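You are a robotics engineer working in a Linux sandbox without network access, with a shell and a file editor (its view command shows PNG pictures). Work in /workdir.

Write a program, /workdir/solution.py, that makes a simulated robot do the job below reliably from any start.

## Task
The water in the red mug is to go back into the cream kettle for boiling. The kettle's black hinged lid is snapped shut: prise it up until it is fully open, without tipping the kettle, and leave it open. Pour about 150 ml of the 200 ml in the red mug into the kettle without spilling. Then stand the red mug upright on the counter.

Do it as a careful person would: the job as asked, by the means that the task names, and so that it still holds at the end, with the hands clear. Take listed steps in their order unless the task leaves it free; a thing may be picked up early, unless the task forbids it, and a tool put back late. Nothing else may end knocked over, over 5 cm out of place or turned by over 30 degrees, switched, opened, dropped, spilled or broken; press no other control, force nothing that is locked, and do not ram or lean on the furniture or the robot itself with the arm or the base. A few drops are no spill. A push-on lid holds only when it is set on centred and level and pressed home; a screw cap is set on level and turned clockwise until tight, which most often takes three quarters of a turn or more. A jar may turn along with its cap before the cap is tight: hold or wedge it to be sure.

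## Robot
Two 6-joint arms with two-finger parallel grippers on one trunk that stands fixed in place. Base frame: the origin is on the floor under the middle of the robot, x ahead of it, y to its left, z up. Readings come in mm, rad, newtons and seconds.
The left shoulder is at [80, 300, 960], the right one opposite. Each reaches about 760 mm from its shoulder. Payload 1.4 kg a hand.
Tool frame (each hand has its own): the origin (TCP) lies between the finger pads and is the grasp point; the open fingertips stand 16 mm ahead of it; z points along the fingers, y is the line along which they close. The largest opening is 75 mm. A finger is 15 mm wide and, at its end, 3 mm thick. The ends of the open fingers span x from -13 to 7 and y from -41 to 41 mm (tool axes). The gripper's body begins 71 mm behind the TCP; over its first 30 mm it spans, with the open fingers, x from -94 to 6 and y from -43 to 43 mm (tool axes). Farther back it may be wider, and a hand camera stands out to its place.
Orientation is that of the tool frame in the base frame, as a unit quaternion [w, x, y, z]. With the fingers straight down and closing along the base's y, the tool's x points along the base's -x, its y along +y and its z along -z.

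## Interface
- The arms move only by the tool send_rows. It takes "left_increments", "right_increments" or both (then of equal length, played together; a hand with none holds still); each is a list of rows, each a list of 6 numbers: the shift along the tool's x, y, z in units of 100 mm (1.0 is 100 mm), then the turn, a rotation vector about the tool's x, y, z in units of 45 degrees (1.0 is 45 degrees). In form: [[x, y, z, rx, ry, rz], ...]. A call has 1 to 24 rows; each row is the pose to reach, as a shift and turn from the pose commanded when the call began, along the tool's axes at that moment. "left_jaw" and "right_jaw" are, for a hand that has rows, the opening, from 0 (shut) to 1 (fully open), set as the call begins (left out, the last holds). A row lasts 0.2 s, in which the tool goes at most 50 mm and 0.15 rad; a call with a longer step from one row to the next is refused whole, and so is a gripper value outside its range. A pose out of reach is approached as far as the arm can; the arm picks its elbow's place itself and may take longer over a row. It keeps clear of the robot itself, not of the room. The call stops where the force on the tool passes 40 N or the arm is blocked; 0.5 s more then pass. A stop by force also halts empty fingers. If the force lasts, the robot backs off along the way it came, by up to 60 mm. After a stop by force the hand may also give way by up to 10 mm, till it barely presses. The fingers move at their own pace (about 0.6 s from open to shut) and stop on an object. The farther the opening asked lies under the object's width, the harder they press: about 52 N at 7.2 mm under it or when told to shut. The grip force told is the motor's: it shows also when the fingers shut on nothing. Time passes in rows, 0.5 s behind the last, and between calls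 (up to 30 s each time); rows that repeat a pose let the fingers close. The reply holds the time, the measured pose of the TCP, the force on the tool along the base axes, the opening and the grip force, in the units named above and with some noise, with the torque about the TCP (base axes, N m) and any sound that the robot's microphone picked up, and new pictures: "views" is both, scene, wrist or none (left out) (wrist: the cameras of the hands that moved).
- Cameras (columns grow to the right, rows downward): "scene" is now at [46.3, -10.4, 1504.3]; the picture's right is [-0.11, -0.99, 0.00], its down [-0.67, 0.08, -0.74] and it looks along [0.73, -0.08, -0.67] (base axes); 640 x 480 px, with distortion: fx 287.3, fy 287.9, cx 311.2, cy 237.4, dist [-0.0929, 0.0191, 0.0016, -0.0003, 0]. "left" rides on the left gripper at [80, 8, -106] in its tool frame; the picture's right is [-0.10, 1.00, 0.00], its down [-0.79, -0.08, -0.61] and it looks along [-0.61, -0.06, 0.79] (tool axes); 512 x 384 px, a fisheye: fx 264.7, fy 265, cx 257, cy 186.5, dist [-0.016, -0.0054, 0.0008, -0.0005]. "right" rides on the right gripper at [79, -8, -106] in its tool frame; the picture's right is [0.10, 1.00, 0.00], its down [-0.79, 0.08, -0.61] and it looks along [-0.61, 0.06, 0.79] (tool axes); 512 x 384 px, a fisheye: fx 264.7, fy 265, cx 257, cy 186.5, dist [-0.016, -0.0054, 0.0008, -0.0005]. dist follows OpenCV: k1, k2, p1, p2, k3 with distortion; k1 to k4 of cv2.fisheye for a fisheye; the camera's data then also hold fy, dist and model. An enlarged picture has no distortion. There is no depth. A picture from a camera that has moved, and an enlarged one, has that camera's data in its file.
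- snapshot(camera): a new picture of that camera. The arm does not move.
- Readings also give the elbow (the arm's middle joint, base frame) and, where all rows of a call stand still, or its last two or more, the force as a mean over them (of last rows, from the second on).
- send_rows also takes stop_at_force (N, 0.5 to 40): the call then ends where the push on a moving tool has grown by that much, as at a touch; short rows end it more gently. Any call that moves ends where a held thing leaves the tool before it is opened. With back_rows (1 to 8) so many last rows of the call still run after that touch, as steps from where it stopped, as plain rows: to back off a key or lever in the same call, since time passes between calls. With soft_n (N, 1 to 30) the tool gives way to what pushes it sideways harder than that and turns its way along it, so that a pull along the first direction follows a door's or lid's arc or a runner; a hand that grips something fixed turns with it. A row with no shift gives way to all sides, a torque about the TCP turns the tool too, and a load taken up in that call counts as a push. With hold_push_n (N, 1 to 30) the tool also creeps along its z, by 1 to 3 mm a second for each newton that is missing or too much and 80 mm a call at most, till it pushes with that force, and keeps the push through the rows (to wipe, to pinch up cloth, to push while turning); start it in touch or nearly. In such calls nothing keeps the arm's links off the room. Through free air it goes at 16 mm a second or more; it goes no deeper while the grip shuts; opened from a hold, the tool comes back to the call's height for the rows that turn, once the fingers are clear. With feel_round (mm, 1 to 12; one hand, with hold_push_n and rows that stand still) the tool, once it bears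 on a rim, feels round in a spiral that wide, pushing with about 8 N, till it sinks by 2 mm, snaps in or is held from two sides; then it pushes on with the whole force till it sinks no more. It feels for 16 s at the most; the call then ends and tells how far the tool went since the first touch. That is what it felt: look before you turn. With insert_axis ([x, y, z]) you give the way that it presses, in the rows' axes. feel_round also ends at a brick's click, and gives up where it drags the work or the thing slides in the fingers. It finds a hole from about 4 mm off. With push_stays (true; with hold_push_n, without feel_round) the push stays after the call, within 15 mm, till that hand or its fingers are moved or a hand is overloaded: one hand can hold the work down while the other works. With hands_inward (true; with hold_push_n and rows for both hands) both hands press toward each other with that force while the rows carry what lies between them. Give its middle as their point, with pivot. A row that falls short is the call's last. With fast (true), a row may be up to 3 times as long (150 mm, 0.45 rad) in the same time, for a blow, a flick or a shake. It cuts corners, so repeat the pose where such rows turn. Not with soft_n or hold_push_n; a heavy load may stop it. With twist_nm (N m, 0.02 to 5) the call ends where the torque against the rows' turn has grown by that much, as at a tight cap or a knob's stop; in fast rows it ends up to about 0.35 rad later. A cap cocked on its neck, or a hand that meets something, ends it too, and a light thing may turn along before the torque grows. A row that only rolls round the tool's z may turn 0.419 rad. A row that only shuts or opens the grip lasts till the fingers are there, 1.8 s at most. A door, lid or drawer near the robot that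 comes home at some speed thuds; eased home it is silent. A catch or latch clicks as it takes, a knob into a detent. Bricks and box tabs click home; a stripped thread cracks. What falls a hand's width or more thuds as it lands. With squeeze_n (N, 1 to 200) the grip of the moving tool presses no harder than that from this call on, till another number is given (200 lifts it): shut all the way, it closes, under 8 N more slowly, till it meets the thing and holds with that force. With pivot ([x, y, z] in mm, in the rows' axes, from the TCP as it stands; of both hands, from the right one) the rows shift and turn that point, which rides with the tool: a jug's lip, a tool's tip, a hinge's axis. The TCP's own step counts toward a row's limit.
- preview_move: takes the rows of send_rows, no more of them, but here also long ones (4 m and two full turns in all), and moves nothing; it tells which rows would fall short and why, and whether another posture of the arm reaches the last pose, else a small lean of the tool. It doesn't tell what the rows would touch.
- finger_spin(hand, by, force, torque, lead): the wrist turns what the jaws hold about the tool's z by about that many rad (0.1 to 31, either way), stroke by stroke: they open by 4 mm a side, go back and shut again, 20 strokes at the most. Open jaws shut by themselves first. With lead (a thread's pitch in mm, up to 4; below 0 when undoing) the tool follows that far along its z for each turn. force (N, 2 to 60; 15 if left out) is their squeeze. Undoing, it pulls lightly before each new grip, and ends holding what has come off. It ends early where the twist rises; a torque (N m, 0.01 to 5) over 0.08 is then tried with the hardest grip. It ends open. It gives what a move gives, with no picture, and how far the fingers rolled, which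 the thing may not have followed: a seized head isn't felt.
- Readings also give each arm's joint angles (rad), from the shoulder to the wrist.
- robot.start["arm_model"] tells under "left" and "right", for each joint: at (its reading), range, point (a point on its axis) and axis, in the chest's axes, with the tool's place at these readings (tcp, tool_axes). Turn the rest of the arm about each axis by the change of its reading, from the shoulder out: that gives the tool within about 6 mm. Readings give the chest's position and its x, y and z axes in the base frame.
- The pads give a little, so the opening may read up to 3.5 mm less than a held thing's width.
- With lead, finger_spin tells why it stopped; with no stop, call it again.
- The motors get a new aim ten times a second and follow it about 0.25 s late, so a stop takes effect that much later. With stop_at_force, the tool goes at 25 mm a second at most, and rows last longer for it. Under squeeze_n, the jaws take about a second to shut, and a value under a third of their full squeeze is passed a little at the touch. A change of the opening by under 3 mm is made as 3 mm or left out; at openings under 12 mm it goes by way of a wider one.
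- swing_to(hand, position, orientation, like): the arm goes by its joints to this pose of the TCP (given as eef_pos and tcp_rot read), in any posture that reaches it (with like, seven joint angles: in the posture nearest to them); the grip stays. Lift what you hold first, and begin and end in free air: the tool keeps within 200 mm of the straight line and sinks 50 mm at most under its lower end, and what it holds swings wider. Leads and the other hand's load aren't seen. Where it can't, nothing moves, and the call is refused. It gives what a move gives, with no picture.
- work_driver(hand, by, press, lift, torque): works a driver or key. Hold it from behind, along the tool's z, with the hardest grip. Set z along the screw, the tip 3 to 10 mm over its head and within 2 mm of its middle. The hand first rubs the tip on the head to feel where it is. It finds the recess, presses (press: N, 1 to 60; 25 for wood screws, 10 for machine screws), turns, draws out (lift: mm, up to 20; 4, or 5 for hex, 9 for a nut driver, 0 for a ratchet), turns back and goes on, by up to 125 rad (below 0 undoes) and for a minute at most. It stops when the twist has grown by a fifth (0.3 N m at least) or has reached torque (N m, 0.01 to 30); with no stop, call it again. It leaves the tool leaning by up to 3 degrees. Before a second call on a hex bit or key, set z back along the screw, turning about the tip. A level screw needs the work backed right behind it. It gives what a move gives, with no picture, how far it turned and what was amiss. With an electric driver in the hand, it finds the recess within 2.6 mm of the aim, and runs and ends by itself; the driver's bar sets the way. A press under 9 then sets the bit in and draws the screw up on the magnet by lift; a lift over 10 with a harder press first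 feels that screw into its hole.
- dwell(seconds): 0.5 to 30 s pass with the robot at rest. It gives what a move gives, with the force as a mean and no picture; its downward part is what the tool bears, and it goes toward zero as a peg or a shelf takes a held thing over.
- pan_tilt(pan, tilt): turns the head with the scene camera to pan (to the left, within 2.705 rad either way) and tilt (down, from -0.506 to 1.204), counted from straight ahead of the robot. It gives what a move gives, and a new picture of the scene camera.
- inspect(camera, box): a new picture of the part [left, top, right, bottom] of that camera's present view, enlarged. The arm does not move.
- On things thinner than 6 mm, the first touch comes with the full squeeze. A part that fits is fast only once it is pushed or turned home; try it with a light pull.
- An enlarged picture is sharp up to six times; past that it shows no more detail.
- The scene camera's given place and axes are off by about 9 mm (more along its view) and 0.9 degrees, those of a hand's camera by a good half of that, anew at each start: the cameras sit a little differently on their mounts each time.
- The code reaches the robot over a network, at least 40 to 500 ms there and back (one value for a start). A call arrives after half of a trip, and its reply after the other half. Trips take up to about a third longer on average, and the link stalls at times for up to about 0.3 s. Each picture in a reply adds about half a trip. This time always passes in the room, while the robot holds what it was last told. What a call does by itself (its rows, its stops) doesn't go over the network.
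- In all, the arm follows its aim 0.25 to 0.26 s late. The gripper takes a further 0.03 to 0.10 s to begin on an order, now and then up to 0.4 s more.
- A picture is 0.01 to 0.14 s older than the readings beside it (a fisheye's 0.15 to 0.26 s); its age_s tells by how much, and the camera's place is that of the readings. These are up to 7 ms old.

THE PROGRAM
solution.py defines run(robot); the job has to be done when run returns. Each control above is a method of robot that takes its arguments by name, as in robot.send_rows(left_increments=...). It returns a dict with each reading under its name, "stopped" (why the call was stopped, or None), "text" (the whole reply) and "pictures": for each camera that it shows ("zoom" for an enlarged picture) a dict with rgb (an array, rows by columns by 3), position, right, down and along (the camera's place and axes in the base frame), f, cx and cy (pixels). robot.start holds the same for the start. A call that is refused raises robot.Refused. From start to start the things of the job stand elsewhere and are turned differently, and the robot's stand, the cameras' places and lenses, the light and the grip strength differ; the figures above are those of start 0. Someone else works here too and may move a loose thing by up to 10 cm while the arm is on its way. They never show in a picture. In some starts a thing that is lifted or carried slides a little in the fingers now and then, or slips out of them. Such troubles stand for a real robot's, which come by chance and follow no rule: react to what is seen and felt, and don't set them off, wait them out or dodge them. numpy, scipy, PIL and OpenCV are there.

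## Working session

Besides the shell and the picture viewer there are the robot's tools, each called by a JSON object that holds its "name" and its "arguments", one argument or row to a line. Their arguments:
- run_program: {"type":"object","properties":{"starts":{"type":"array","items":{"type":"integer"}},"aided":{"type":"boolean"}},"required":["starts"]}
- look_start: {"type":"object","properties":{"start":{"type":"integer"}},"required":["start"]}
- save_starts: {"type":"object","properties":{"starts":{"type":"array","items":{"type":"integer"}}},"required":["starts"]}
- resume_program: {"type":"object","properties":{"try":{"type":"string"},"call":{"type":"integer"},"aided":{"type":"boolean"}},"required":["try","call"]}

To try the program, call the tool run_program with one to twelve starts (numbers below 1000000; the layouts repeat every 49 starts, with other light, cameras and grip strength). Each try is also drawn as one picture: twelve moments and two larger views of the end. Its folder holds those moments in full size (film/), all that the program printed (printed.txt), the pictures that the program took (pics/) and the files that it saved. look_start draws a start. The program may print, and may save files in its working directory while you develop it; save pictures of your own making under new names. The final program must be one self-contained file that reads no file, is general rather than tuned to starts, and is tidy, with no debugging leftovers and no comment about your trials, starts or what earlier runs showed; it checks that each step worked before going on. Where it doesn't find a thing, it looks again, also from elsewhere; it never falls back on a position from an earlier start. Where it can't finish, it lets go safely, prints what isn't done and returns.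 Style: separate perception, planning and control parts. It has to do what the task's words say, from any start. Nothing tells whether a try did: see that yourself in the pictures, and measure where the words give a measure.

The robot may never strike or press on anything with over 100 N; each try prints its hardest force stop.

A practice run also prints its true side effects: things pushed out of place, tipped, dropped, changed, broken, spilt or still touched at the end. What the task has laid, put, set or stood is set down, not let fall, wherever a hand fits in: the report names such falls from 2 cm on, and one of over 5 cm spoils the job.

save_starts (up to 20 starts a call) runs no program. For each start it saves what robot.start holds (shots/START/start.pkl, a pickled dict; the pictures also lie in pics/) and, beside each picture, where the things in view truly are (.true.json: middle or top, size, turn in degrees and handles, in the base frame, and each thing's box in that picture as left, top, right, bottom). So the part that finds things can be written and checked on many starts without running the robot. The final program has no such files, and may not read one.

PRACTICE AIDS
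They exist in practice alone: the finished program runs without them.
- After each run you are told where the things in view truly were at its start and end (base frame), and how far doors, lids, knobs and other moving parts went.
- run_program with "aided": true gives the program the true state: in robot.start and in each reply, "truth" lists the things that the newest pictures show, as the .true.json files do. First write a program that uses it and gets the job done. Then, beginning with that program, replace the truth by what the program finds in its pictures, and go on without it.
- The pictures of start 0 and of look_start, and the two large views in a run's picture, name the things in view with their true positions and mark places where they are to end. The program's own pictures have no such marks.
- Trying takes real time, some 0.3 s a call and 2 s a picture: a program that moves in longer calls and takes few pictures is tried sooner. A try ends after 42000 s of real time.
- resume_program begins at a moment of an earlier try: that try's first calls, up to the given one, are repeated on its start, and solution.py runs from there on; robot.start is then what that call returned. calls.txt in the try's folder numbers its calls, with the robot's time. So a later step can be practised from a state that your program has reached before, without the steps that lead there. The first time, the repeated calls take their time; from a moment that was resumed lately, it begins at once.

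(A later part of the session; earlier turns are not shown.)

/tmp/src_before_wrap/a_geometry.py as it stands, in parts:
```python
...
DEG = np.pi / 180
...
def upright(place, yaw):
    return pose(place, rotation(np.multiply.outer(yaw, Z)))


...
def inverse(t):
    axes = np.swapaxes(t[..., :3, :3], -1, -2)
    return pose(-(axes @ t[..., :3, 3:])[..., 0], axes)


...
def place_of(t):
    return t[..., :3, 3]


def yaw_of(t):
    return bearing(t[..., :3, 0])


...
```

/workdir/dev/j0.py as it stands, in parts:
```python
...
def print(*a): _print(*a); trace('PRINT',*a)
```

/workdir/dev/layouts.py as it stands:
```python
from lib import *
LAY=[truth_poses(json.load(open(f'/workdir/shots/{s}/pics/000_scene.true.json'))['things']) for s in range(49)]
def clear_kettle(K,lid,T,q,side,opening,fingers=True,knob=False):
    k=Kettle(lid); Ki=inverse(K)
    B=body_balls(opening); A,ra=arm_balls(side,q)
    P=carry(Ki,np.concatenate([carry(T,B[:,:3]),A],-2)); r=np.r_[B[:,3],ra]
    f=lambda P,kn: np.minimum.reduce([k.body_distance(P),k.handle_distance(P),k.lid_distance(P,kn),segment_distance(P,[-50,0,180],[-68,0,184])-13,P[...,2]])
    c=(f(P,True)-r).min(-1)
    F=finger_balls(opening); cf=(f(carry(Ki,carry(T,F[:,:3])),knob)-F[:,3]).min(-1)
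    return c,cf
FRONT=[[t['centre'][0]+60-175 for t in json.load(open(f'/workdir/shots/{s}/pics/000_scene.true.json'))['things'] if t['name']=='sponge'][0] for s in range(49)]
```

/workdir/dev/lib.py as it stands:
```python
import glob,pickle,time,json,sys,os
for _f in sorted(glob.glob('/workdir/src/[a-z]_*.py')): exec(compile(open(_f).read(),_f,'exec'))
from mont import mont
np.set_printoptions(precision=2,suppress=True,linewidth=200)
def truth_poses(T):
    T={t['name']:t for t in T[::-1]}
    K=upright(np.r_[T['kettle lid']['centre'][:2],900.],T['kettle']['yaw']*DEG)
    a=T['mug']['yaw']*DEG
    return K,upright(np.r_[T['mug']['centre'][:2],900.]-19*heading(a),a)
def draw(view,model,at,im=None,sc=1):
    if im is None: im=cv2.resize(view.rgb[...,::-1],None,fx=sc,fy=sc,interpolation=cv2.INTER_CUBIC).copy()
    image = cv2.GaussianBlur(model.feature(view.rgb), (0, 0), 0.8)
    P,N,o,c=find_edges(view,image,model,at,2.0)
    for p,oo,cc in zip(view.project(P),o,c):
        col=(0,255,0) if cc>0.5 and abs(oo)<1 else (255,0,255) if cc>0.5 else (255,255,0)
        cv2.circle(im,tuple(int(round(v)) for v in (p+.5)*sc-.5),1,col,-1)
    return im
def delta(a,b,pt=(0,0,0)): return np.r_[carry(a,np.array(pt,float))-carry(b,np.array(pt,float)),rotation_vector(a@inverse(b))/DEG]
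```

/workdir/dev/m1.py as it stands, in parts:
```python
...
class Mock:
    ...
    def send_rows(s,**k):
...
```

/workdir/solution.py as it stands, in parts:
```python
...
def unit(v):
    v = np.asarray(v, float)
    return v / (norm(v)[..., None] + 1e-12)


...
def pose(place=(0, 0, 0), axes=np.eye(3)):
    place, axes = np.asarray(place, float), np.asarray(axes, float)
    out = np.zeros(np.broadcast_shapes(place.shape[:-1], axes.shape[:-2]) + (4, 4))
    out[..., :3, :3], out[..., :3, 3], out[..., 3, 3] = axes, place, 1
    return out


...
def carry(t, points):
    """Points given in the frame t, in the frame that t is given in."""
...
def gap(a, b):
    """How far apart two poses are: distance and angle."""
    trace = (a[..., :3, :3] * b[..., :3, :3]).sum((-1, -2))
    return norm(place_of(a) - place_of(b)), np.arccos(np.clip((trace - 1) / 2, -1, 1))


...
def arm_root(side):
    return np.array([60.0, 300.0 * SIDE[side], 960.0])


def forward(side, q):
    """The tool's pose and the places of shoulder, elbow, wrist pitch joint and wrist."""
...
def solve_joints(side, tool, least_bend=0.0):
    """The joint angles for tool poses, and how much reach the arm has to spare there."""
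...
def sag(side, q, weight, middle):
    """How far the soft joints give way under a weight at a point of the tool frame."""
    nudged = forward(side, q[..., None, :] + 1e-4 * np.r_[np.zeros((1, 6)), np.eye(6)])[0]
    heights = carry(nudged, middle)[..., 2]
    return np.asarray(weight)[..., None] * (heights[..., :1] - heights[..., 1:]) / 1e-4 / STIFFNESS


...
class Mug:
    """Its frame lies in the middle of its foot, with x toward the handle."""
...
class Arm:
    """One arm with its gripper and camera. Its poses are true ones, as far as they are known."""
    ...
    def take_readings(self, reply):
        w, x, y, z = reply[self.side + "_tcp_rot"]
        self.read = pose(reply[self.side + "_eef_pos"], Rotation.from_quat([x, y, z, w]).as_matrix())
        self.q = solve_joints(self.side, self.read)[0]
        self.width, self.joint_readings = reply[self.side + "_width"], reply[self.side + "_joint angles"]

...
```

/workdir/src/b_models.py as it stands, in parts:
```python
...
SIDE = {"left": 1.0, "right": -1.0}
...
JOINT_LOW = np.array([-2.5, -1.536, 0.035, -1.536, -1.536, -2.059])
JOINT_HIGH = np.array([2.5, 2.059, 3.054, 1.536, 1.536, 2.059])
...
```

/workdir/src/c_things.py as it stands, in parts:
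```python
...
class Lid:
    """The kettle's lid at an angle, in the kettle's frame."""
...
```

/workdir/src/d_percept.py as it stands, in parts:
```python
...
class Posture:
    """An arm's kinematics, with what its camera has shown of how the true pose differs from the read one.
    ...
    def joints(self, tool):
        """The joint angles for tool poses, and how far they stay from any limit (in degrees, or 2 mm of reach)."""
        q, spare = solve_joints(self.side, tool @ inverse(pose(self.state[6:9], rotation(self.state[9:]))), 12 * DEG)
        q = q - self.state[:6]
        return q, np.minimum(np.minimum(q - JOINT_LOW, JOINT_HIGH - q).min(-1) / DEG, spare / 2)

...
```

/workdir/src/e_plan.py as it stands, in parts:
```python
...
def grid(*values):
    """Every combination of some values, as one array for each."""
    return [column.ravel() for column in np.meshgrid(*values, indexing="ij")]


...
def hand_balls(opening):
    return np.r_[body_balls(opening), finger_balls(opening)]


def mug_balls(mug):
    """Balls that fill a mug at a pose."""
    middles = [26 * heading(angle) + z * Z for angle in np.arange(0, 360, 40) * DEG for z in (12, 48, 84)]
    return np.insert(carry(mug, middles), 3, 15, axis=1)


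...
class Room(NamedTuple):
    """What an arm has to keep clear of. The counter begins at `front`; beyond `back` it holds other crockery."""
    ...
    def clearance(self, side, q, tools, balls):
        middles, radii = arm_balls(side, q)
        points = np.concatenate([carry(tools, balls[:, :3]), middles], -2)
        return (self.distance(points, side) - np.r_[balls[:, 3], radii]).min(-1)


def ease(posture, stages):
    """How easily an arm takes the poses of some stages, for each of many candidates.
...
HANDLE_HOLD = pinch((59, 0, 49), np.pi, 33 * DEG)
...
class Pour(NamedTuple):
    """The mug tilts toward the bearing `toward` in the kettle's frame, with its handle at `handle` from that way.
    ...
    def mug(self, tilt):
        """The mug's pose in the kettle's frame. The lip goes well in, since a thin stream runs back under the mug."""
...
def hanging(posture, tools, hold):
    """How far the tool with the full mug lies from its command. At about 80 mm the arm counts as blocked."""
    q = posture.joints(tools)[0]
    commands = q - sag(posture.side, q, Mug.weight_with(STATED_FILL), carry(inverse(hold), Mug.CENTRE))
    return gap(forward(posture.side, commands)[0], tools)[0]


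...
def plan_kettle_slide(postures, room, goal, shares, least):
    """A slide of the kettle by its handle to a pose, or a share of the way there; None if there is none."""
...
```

```bash
cd /workdir; cat > dev/b10.py <<'EOF'
from layouts import *
def detail(po,room,hold,handles=(60,75,90,105,120),shy=(10.,16,22),lift=(0.,12,24),step=10):
    h=np.array(handles)*DEG
    ways=Pour(*grid(np.arange(0,360,step)*DEG,np.r_[h,-h],shy,lift))
    room,balls=room._replace(lid=Lid.FULLY_OPEN,mug=None),np.r_[hand_balls(14),mug_balls(inverse(hold))]
    tools=np.array([room.kettle@ways.mug(t*DEG)@hold for t in (0,25,38,50,60,74)])
    e=ease(po,[(s,room,balls,3) for s in tools]); ok=np.flatnonzero(e>-30)
    hang=np.full(len(e),np.inf); hang[ok]=hanging(po,tools[:3,ok],hold).max(0)
    return ways,tools,e,hang,room,balls
if __name__=='__main__':
    K=upright((564,91,900),53*DEG); M=upright((562,-167,900),152*DEG); room=Room(K,Lid.FULLY_OPEN,M,478,750)
    for side in SIDE:
        po=Posture(side); ways,tools,e,hang,r,balls=detail(po,room,HANDLE_HOLD)
        for k in np.argsort(-e)[:6]:
            q,m=po.joints(tools[:,k]); c=r.clearance(side,q,tools[:,k],balls)-3
            lim=np.minimum(q-JOINT_LOW,JOINT_HIGH-q)/DEG
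            print(side,(np.array([x[k] for x in ways])/[DEG,DEG,1,1]).round(),'e %.1f hang %.0f'%(e[k],hang[k]),'joint',m.round(),'which',lim.argmin(1),'clear',c.round())
    for t in (-40,-20,20,40):
        print(t,plan_kettle_slide({s:Posture(s) for s in SIDE},room,upright(place_of(K),yaw_of(K)+t*DEG),[1.0],1) is not None,end=' ')
EOF
dev/r b10 | cut -c1-220
```

```text
left [10. 90. 10. 24.] e 14.0 hang 53 joint [28. 29. 26. 34. 45. 41.] which [3 3 3 4 4 4] clear [55. 31. 33. 32. 29. 16.]
left [ 10. 105.  16.  12.] e 14.0 hang 50 joint [20. 19. 15. 20. 28. 41.] which [3 3 3 3 3 4] clear [62. 32. 26. 24. 23. 25.]
left [10. 90. 10. 12.] e 14.0 hang 53 joint [32. 34. 31. 39. 47. 41.] which [3 3 3 4 4 4] clear [55. 25. 22. 21. 19. 14.]
left [ 10. 105.  22.   0.] e 14.0 hang 50 joint [23. 23. 20. 25. 34. 46.] which [3 3 3 3 3 4] clear [69. 34. 18. 15. 16. 15.]
left [ 10. 105.  22.  12.] e 14.0 hang 50 joint [19. 19. 15. 21. 29. 42.] which [3 3 3 3 3 4] clear [68. 37. 28. 26. 26. 27.]
left [30. 75. 22.  0.] e 14.0 hang 61 joint [15. 41. 53. 69. 63. 48.] which [3 3 3 4 5 5] clear [75. 41. 24. 20. 22. 14.]
right [70. 75. 22.  0.] e 13.3 hang 57 joint [15. 19. 18. 28. 37. 36.] which [3 2 4 4 4 4] clear [70. 35. 17. 13. 14. 14.]
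right [70. 75. 16.  0.] e 11.6 hang 57 joint [13. 17. 16. 26. 37. 36.] which [3 2 4 4 4 4] clear [68. 33. 15. 12. 12. 14.]
right [70. 75. 22. 12.] e 11.2 hang 57 joint [11. 15. 14. 24. 36. 36.] which [3 2 4 4 4 4] clear [72. 39. 26. 24. 24. 26.]
right [70. 75. 10.  0.] e 10.4 hang 58 joint [11. 15. 14. 23. 34. 36.] which [2 2 4 4 4 4] clear [65. 31. 13. 10. 10. 14.]
right [70. 90. 22.  0.] e 10.0 hang 56 joint [13. 13. 10. 17. 26. 39.] which [3 3 2 4 4 4] clear [72. 37. 18. 15. 16. 14.]
right [260. -75.  22.  12.] e 9.8 hang 56 joint [13. 15. 13. 23. 35. 34.] which [3 2 4 4 4 4] clear [60. 22. 10. 10. 11. 12.]
-40 False -20 True 20 True 40 True 
```

```bash
cd /workdir; cat > dev/k9.py <<'EOF'


def run(robot):
    arm=Arm(robot,'left'); arm.weight=5.0; arm.load_middle=carry(inverse(HANDLE_HOLD),Mug.CENTRE)
    base=arm.read.copy()
    def swing(tool,tag):
        q=solve_joints('left',tool)[0]; cmd=q-sag('left',q,5.0,arm.load_middle); t=forward('left',cmd)[0]
        x,y,z,w=Rotation.from_matrix(t[:3,:3]).as_quat().tolist(); c0=C[0]
        r=robot.swing_to(hand='left',position=place_of(t).tolist(),orientation=[w,x,y,z],like=list(arm.joint_readings)); arm.take_readings(r); C[0]=r['clock']
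        arm.command=cmd; arm.aim=q; CMD[0]=t
        print(tag,'swing dt %.1f'%(r['clock']-c0),r['stopped'],'gap %.0f'%gap(t,arm.read)[0],'off',(place_of(arm.read)-place_of(tool)).round())
    def still(n,tag,**k):
        before=arm.read; c0=C[0]
        r=robot.send_rows(left_increments=[[0]*6]*n,**k); arm.take_readings(r); C[0]=r['clock']
        print('   ',tag,n,'dt %.1f'%(r['clock']-c0),(r['stopped'] or 'ok')[:50],'gap before %.0f'%gap(CMD[0],before)[0],'moved',(place_of(arm.read)-place_of(before)).round())
        return r['stopped']
    C=[robot.start['clock']]; CMD=[None]
    up=pose(100*Z)@base
    swing(pose(30*Z)@base,'30'); swing(up,'100')
    for tag,k in (('plain',{}),('fast',dict(fast=True)),('saf',dict(stop_at_force=40)),('soft',dict(soft_n=30))):
        for n in (1,10):
            try:
                if still(n,tag,**k): swing(up,'again')
            except robot.Refused as e: print('refused',tag,str(e)[:100])
    swing(pose(60*Z)@base,'down'); swing(up,'up'); r=robot.dwell(seconds=1); C[0]=r['clock']; print('dwell',r['stopped'])
    root=arm_root('left'); out=unit((place_of(base)-root)*(1,1,0))
    for back in (20,40,60,80,120):
        t=pose(-back*out)@up
        swing(pose(-30*Z)@t,'low'); swing(t,f'back {back}')
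        still(2,'from below')
        swing(pose(30*Z)@t,'high'); swing(t,f'back {back}')
        still(2,'from above')
    r=robot.snapshot(camera='left'); print([ (t['centre'],t['tilt']) for t in r.get('truth',[]) if t['name']=='mug'], list(r.keys()))
EOF
cat src/[a-h]_*.py dev/k9.py > solution.py; python3 -m py_compile solution.py
```

```text
(no output)
```

{"name": "resume_program", "arguments": {
  "try": "050_start218",
  "call": 140,
  "aided": true
}}

```text
start 218: the program ran to its end; ended at 316 s after 44 calls; force stops 0; side effects: kettle was pushed out of place; mug red is still touched; picture: runs/051_start218/film.png
truly, at the start (base frame, mm): kettle lid middle [556.0, 123.0, 1099.0], turned to -0.0 degrees (shut 0.0, open 82.0); mug middle [539.0, -120.0, 947.0], turned 180.0 degrees; kettle middle [557.0, 151.0, 998.0], turned 90.0 degrees; tea counter top [510.0, 50.0, 900.0], turned -90.0 degrees; sponge middle [450.0, 580.0, 916.0]; kettle switch middle [654.0, 175.0, 922.0], turned to -0.0 degrees (shut 0.0, open 14.0)
truly, at the end (base frame, mm): kettle lid middle [581.0, 176.0, 1156.0], turned to 82.0 degrees (shut 0.0, open 82.0); mug middle [454.0, -17.0, 1011.0], turned 149.0 degrees; kettle middle [568.0, 159.0, 998.0], turned 53.0 degrees; tea counter top [510.0, 50.0, 900.0], turned -90.0 degrees; mug middle [787.0, 100.0, 947.0], turned 136.0 degrees; mug middle [787.0, -220.0, 947.0], turned 38.0 degrees
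truly, parts that move: kettle lid turns from 0 (shut) to 82 (open) degrees: -0 at the start, -0 to 82 on the way, 82 at the end; kettle switch turns from 0 (shut) to 14 (open) degrees: -0 at the start, -0 to -0 on the way, 0 at the end
gap before 43 moved [ 0. -0. -0.]
    soft 1 dt 0.8 ok gap before 43 moved [ 0.  0. -0.]
    soft 10 dt 2.6 ok gap before 43 moved [ 0. -0. -0.]
down swing dt 1.0 None gap 72 off [ 1. -2. -9.]
up swing dt 1.0 None gap 45 off [ 1. -2. 18.]
dwell None
low swing dt 1.0 None gap 74 off [  1.  -1. -12.]
back 20 swing dt 0.9 None gap 59 off [ 3. -2.  2.]
    from below 2 dt 1.5 stopped in row 2 (left hand): the arm was blocked; gap before 59 moved [-13.  10. -37.]
high swing dt 1.0 None gap 41 off [ 1. -2. 20.]
back 20 swing dt 1.0 None gap 73 off [  2.  -2. -13.]
    from above 2 dt 1.5 stopped in row 2 (left hand): the arm was blocked; gap before 73 moved [-12.  10. -33.]
low swing dt 1.0 None gap 64 off [ 3. -3. -4.]
back 40 swing dt 0.9 None gap 60 off [ 3. -3. -1.]
    from below 2 dt 1.5 stopped in row 2 (left hand): the arm was blocked; gap before 60 moved [-13.  10. -36.]
high swing dt 1.0 None gap 50 off [ 2. -1.  8.]
back 40 swing dt 0.9 None gap 66 off [ 2. -2. -7.]
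    from above 2 dt 1.5 stopped in row 2 (left hand): the arm was blocked; gap before 66 moved [-13.  10. -36.]
low swing dt 1.0 None gap 63 off [ 2. -3. -4.]
back 60 swing dt 0.9 None gap 62 off [ 4. -3. -4.]
    from below 2 dt 1.6 stopped in row 2 (left hand): the arm was blocked; gap before 62 moved [-14.  10. -36.]
high swing dt 0.9 None gap 56 off [ 2. -3.  2.]
back 60 swing dt 0.9 None gap 66 off [ 2. -2. -8.]
    from above 2 dt 1.5 stopped in row 2 (left hand): the arm was blocked; gap before 66 moved [-13.  11. -34.]
low swing dt 1.0 None gap 62 off [ 2. -3. -5.]
back 80 swing dt 0.9 None gap 62 off [ 3. -3. -5.]
    from below 2 dt 1.5 stopped in row 2 (left hand): the arm was blocked; gap before 62 moved [-14.  11. -34.]
high swing dt 0.9 None gap 55 off [ 4. -3.  1.]
back 80 swing dt 1.0 None gap 62 off [ 3. -2. -5.]
    from above 2 dt 1.5 stopped in row 2 (left hand): the arm was blocked; gap before 62 moved [-14.  11. -34.]
low swing dt 1.0 None gap 54 off [ 3. -3.  1.]
back 120 swing dt 0.9 None gap 60 off [ 4. -2. -6.]
    from below 2 dt 1.5 stopped in row 2 (left hand): the arm was blocked; gap before 60 moved [-14.  11. -33.]
high swing dt 1.0 None gap 56 off [ 5. -4. -3.]
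back 120 swing dt 0.9 None gap 57 off [ 2. -2. -2.]
    from above 2 dt 1.5 stopped in row 2 (left hand): the arm was blocked; gap before 57 moved [-14.  12. -35.]
[([454.0, -17.0, 1011.0], 9), ([787.0, 100.0, 947.0], 0), ([787.0, -220.0, 947.0], 0)] ['stopped', 'text', 'taken', 'truth', 'pictures']
```

```bash
cd /workdir; cp out/final_v2.py solution.py; head -14 runs/051_start218/printed.txt | cut -c1-160; grep -h "was blocked" runs/0{15,20,25,26,30,31}_*/trace.txt | grep TEXT | cut -c1-120
```

```text
30 swing dt 0.9 None gap 68 off [ 2. -1. -4.]
100 swing dt 1.0 None gap 41 off [ 1. -0. 22.]
    plain 1 dt 0.9 ok gap before 41 moved [-0.  0. -1.]
    plain 10 dt 2.6 ok gap before 42 moved [ 0.  0. -0.]
    fast 1 dt 0.8 ok gap before 42 moved [ 0. -0. -0.]
    fast 10 dt 2.6 ok gap before 42 moved [-0.  0. -0.]
    saf 1 dt 0.9 ok gap before 43 moved [ 0.  0. -0.]
    saf 10 dt 2.6 ok gap before 43 moved [ 0. -0. -0.]
    soft 1 dt 0.8 ok gap before 43 moved [ 0.  0. -0.]
    soft 10 dt 2.6 ok gap before 43 moved [ 0. -0. -0.]
down swing dt 1.0 None gap 72 off [ 1. -2. -9.]
up swing dt 1.0 None gap 45 off [ 1. -2. 18.]
dwell None
low swing dt 1.0 None gap 74 off [  1.  -1. -12.]
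   TEXT ['the left forearm leant on something, up to 32 N', 'hardest press of base, trunk or arm so far: 32 N', 'stops s
   TEXT ['left hand out of reach, approached as far as the arm can: row 5 (row 5: joint 4 at its end (1 is at the should
   TEXT 193.2 ['stops so far: 1', 'stopped in row 1 (left hand): the arm was blocked; the commanded pose is now the meas
   TEXT 167.9 ['stopped in row 6 (left hand): the arm was blocked; the commanded pose is now the measured one']
   TEXT 167.9 ['stopped in row 6 (left hand): the arm was blocked; the commanded pose is now the measured one']
   TEXT 168.5 ['stopped in row 9 (left hand): the arm was blocked; the commanded pose is now the measured one']
   TEXT 175.4 ['stopped in row 6 (left hand): the arm was blocked; the commanded pose is now the measured one']
   TEXT 174.6 ['stopped in row 6 (left hand): the arm was blocked; the commanded pose is now the measured one']
   TEXT 178.0 ['stopped in row 6 (left hand): the arm was blocked; the commanded pose is now the measured one']
   TEXT 181.4 ['stopped in row 6 (left hand): the arm was blocked; the commanded pose is now the measured one']
```

```bash
cd /workdir; wc -l src/*.py; cat src/g_control.py
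```

```text
  164 src/a_geometry.py
  159 src/b_models.py
  203 src/c_things.py
  332 src/d_percept.py
  439 src/e_plan.py
  267 src/g_control.py
  368 src/h_job.py
 1932 total


# ======================================================================================
# Control
# ======================================================================================

class Arm:
    """One arm with its gripper and camera. Its poses are true ones, as far as they are known."""
    FRICTION = np.array([0.14, 0.5, 0.42, 0.33, 0.3, 0.26]) * DEG  # how far it keeps each joint behind
    TRIM_LIMIT = np.array([2, 2, 2, 6, 6, 6]) * DEG
    HEAVY, RAISE = 4.0, np.array([0, -0.4, -0.4, -0.7, 0, 0]) * DEG  # a load in N; joint turns that lift it a little

    def __init__(self, robot, side):
        self.robot, self.side, self.posture = robot, side, Posture(side)
        self.mount = None
        self.weight, self.load_middle = 0.0, np.zeros(3)  # the load, and its middle in the tool frame
        self.trim, self.sense = np.zeros(6), np.zeros(6)  # for each joint: a learnt offset, and the way it last turned
        self.opening = FULL_OPENING  # what the jaws open to when they let go
        self.way_out = []  # poses in the tool frame that lead away from what the hand is at
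        self.take_readings(robot.start)
        self.command = self.aim = self.q

    def take_readings(self, reply):
        w, x, y, z = reply[self.side + "_tcp_rot"]
        self.read = pose(reply[self.side + "_eef_pos"], Rotation.from_quat([x, y, z, w]).as_matrix())
        self.q = solve_joints(self.side, self.read)[0]
        self.width, self.joint_readings = reply[self.side + "_width"], reply[self.side + "_joint angles"]

    @property
    def tool(self):
        return self.posture.tool(self.q)

    @property
    def target(self):
        return self.posture.tool(self.aim)

    def lead(self, aims, weights):
        """How far the soft joints have to be commanded beyond the angles that they are to take one after another."""
        leads = self.trim - sag(self.side, aims, weights, self.load_middle)
        for lead, step in zip(leads, np.diff(aims, axis=0, prepend=[self.aim])):
            self.sense = np.clip(self.sense + step / (0.08 * DEG), -1, 1)
            lead += self.sense * self.FRICTION
        return leads

    def send(self, aims, opening=None, weights=None, **options):
        """Plays joint angles, one set a row; with `weights` the load changes from row to row."""
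        aims, weights = np.atleast_2d(aims), [self.weight] if weights is None else weights
        commands, self.weight = np.clip(aims + self.lead(aims, weights), COMMAND_LOW, COMMAND_HIGH), weights[-1]
        if opening is not None:
            options[self.side + "_jaw"] = opening / FULL_OPENING
        before = self.tool
        while True:
            tools = forward(self.side, np.r_[[self.command], commands])[0]
            shifts, turns = gap(tools[:-1], tools[1:])
            long = np.flatnonzero((shifts > 48) | (turns > 0.145))
            if not len(long):
                break
            commands = np.insert(commands, long, (np.r_[[self.command], commands][long] + commands[long]) / 2, axis=0)
        for part in np.array_split(commands, (len(commands) + 23) // 24):
            steps = inverse(forward(self.side, self.command)[0]) @ forward(self.side, part)[0]
            rows = np.c_[place_of(steps) / 100, rotation_vector(steps) / (45 * DEG)]
            reply = self.robot.send_rows(**{self.side + "_increments": rows.tolist()}, **options)
            self.take_readings(reply)
            self.command = part[-1]
            if reply["stopped"]:
                self.stay()
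                raise Trouble(f"the {self.side} arm was stopped: {reply['stopped']}")
        self.aim = aims[-1]
        way = sum(part / length for part, length in zip(gap(before, self.tool), (100, 0.5)))
        self.posture.loosen(3 * np.sqrt(way), 0.5 * DEG * np.sqrt(way))
        return reply

    def stay(self):
        """Commands the arm anew to where it is. A stop leaves its command unknown, and its load unbalanced."""
        self.trim, self.sense = np.zeros(6), np.zeros(6)
        for _ in range(3):
            self.command = self.aim = self.q
            lead = -sag(self.side, self.q, self.weight, self.load_middle)
            command = np.clip(self.q + lead, COMMAND_LOW, COMMAND_HIGH)
            tool = forward(self.side, command)[0]
            x, y, z, w = Rotation.from_matrix(tool[:3, :3]).as_quat().tolist()
            with suppress(self.robot.Refused):
                reply = self.robot.swing_to(hand=self.side, position=place_of(tool).tolist(),
                                            orientation=[w, x, y, z], like=list(self.joint_readings))
                self.take_readings(reply)
                if not reply["stopped"]:
                    self.command = command
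                    return

    def play(self, path, pace, **options):
        """Goes along a dense path of joint angles at `pace` mm a row, starting and ending softly.

        A heavy load arrives from above, so that friction helps to bear it.
        """
        path = np.r_[[self.aim], path]
        tools = forward(self.side, path)[0]
        shifts, turns = gap(tools[:-1], tools[1:])
        run = np.r_[0, np.cumsum(np.maximum(shifts, 320 * turns) + 1e-6)]
        count = int(run[-1] / pace) + 2
        speeds = np.minimum(np.minimum(np.arange(count) + 1, count - np.arange(count)), 2)
        at = np.cumsum(speeds) / speeds.sum() * run[-1]
        aims = np.stack([np.interp(at, run, column) for column in path.T], -1)
        if self.weight > self.HEAVY:
            aims = np.r_[aims, aims[[-1, -1]]] + np.outer(np.r_[at / run[-1], 0.5, 0], self.RAISE)
        return self.send(aims, **options)

    def follow(self, tools, pace=20, **options):
        """Goes straight from pose to pose."""
        return self.play(self.posture.joints(straight_path(np.r_[[self.target], tools]))[0], pace, **options)

    def move(self, tool, pace=20, **options):
        return self.follow([tool], pace, **options)

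    def travel(self, room, q, opening=FULL_OPENING):
        """Takes the empty hand round what is in the room to some joint angles."""
        self.trim, self.opening = np.zeros(6), opening
        route = route_empty(self.posture, room, self.aim, np.clip(q, COMMAND_LOW, COMMAND_HIGH), opening)
        self.play(route, 40, opening=opening)

    def settle(self, tool, within=2.0, tries=4):
        """Goes to a pose close by, and makes up for what the joints stay behind. Gives the distance left."""
        self.move(tool, 10)
        for _ in range(tries):
            shift, turn = gap(self.tool, tool)
            if shift < within and turn < within * 0.5 * DEG:
                break
            behind = self.aim - self.q
            turning = (behind * self.sense < 0) & (np.abs(behind) > 0.15 * DEG) & (self.weight <= self.HEAVY)
            self.sense = np.where(turning, np.sign(behind), self.sense)
            self.trim = np.clip(self.trim + np.where(turning, 0.25, 0.7) * behind, -self.TRIM_LIMIT, self.TRIM_LIMIT)
            self.play([self.aim], 10)
        return gap(self.tool, tool)[0]

    def bear(self, weight):
        """Takes up or gives away a load bit by bit."""
        self.send([self.aim] * 6, weights=np.linspace(self.weight, weight, 7)[1:])

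    def lift(self, weight, height):
        """Takes up a load and raises it. The arm rests only where it lags little, lest it count as blocked."""
        self.bear(0.75 * weight)
        self.weight = weight
        self.follow([pose(up * Z) @ self.target for up in (height + 15, height)], 10)

    def set_down(self, tool):
        """Lowers the load to a pose and presses it lightly until it sinks no more. Gives the height left."""
        self.settle(pose(25 * Z) @ tool, 3)
        self.move(tool, 5)
        self.trim = np.zeros(6)
        self.bear(0.0)
        for depth in (8, 16, 24, 32):
            before = self.tool[2, 3]
            self.move(pose(-depth * Z) @ tool, 5)
            if before - 3 < self.tool[2, 3] < tool[2, 3] + 4:
                break
        return self.tool[2, 3] - tool[2, 3]

    def relax(self):
        """Stops pushing on what the hand holds or touches."""
        self.trim = np.zeros(6)
        self.play([self.q], 10)

    def set_jaws(self, opening):
        self.opening = opening
        self.send([self.aim] * 6, opening)

    def grip(self, least, most):
        self.send([self.aim] * 6, 0)
        if not least < self.width < most:
            raise Trouble(f"the {self.side} hand shut to {self.width:.0f} mm")

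    def withdraw(self):
        way, self.way_out = self.way_out, []
        if way:
            self.follow(self.target @ np.array(way), 15)

    def view(self):
        """A picture of the hand's camera, whose place on the hand is checked against the fingers in it."""
        picture = self.send([self.aim] * 2, views="wrist")["pictures"][self.side]
        if self.mount is None or (self.mount.score < 0.9 and self.width > 40):
            mount = fit(View(picture, inverse(self.read)), Fingers(self.width), np.eye(4), spread_of(5, 0.01, 0.01),
                        (10, 6, 4, 2.5, 1.5, 1))
            if self.mount is None or mount.score > self.mount.score:
                self.mount = mount
        undo, gripper = inverse(self.tool), partial(gripper_distance, opening=self.width)
        return View(picture, self.tool @ inverse(self.mount.pose) @ inverse(self.read),
                    lambda eye, points: hidden(carry(undo, eye), carry(undo, points), gripper, 400, 3))

    def sight(self, view, model, expected, spread, least=0.45):
        """Finds a standing thing in the hand's view, and learns from it where the hand truly is.

        Gives the thing's pose, or None if it is not seen near the expected one.
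        """
        middle = carry(expected, model.MIDDLE)
        spread = spread + self.posture.spread_at(self.q, middle)
        sighting = search(view, model, expected, spread, np.clip(3 * np.sqrt(np.diag(spread)[:3].max()), 12, 60))
        if sighting.score < least:
            return None
        relative = inverse(self.tool) @ sighting.pose
        self.posture.learn(self.q, model, expected, spread, sighting)
        found = self.tool @ relative
        return upright(carry(found, model.MIDDLE) - model.MIDDLE, yaw_of(found))

    def holding(self, view, hold):
        """The tool's pose in the frame of the mug that it holds at about `hold`; None if the mug is not seen there."""
        if self.width < 6:
            return None
        sighting = find_held(view, self.tool @ inverse(hold), carry(self.tool, PADS))
        return inverse(sighting.pose) @ self.tool if sighting.score > 0.5 else None


class Head:
    """The head's camera."""

    def __init__(self, robot, arms):
        self.robot, self.arms, self.wide = robot, arms, None
        self.found = {}  # for each kind of thing, the pose at which it last appeared to this camera

    def turn(self, pan, tilt=0.85):
        self.wide = View(self.robot.pan_tilt(pan=pan, tilt=tilt)["pictures"]["scene"])

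    def blocked(self, eye, points):
        behind = np.zeros(len(points), bool)
        for arm in self.arms:
            (middles, radii), hand = arm_balls(arm.side, arm.q), hand_balls(arm.width)
            middles, radii = np.r_[middles, carry(arm.tool, hand[:, :3])], np.r_[radii, hand[:, 3]]
            behind |= (segment_distance(middles, eye, points[:, None]) < radii + 12).any(1)
        return behind

    def zoom(self, point, half):
        reply = self.robot.inspect(camera="scene", box=self.wide.box_round(point, half))
        return View(reply["pictures"]["zoom"], blocked=self.blocked)

    def find_front(self):
        return front_edge(self.wide)

    def find_kettle(self):
        """The kettle's pose and the angle of its lid, or None."""
        for place in spot_kettle(self.wide):
            sighting, lid = find_kettle_and_lid(self.zoom(place + 160 * Z, 200), place)
            if sighting.score > 0.55:
                self.found[Kettle] = sighting.pose
                return stand_on_counter(Kettle, sighting.pose), lid
        return None

    def find_mug(self):
        """The red mug's pose and the ml in it (None if the water does not show), or None."""
        for place in spot_mug(self.wide):
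            view = self.zoom(place + 50 * Z, 90)
            sighting = find_standing(view, Mug(), place)
            if sighting.score > 0.6:
                self.found[Mug] = sighting.pose
                return stand_on_counter(Mug, sighting.pose), water_volume(view, sighting.pose)
        return None

    def sees_moved(self, model):
        """Whether a thing has left the place where it was last found, as far as the arms let the head see it."""
        at = self.found[type(model)]
        sighting = fit(self.zoom(carry(at, model.MIDDLE), 200), model, at, spread_of(8, 1 * DEG, 0.05))
        return sighting.points > 60 and sighting.score < 0.35

    def read_water(self, mug):
        """The ml in a mug that a hand holds at about this pose, or None."""
        line = carry(mug, Mug.MIDDLE) - self.wide.eye
        self.turn(float(bearing(line)), float(np.arctan2(-line[2], norm(line[:2]))))
        view = self.zoom(carry(mug, Mug.MIDDLE), 100)
        sighting = search(view, Mug(), mug, spread_of(25, 0.07, 0.1), 50)
        return water_volume(view, sighting.pose) if sighting.score > 0.5 else None
```

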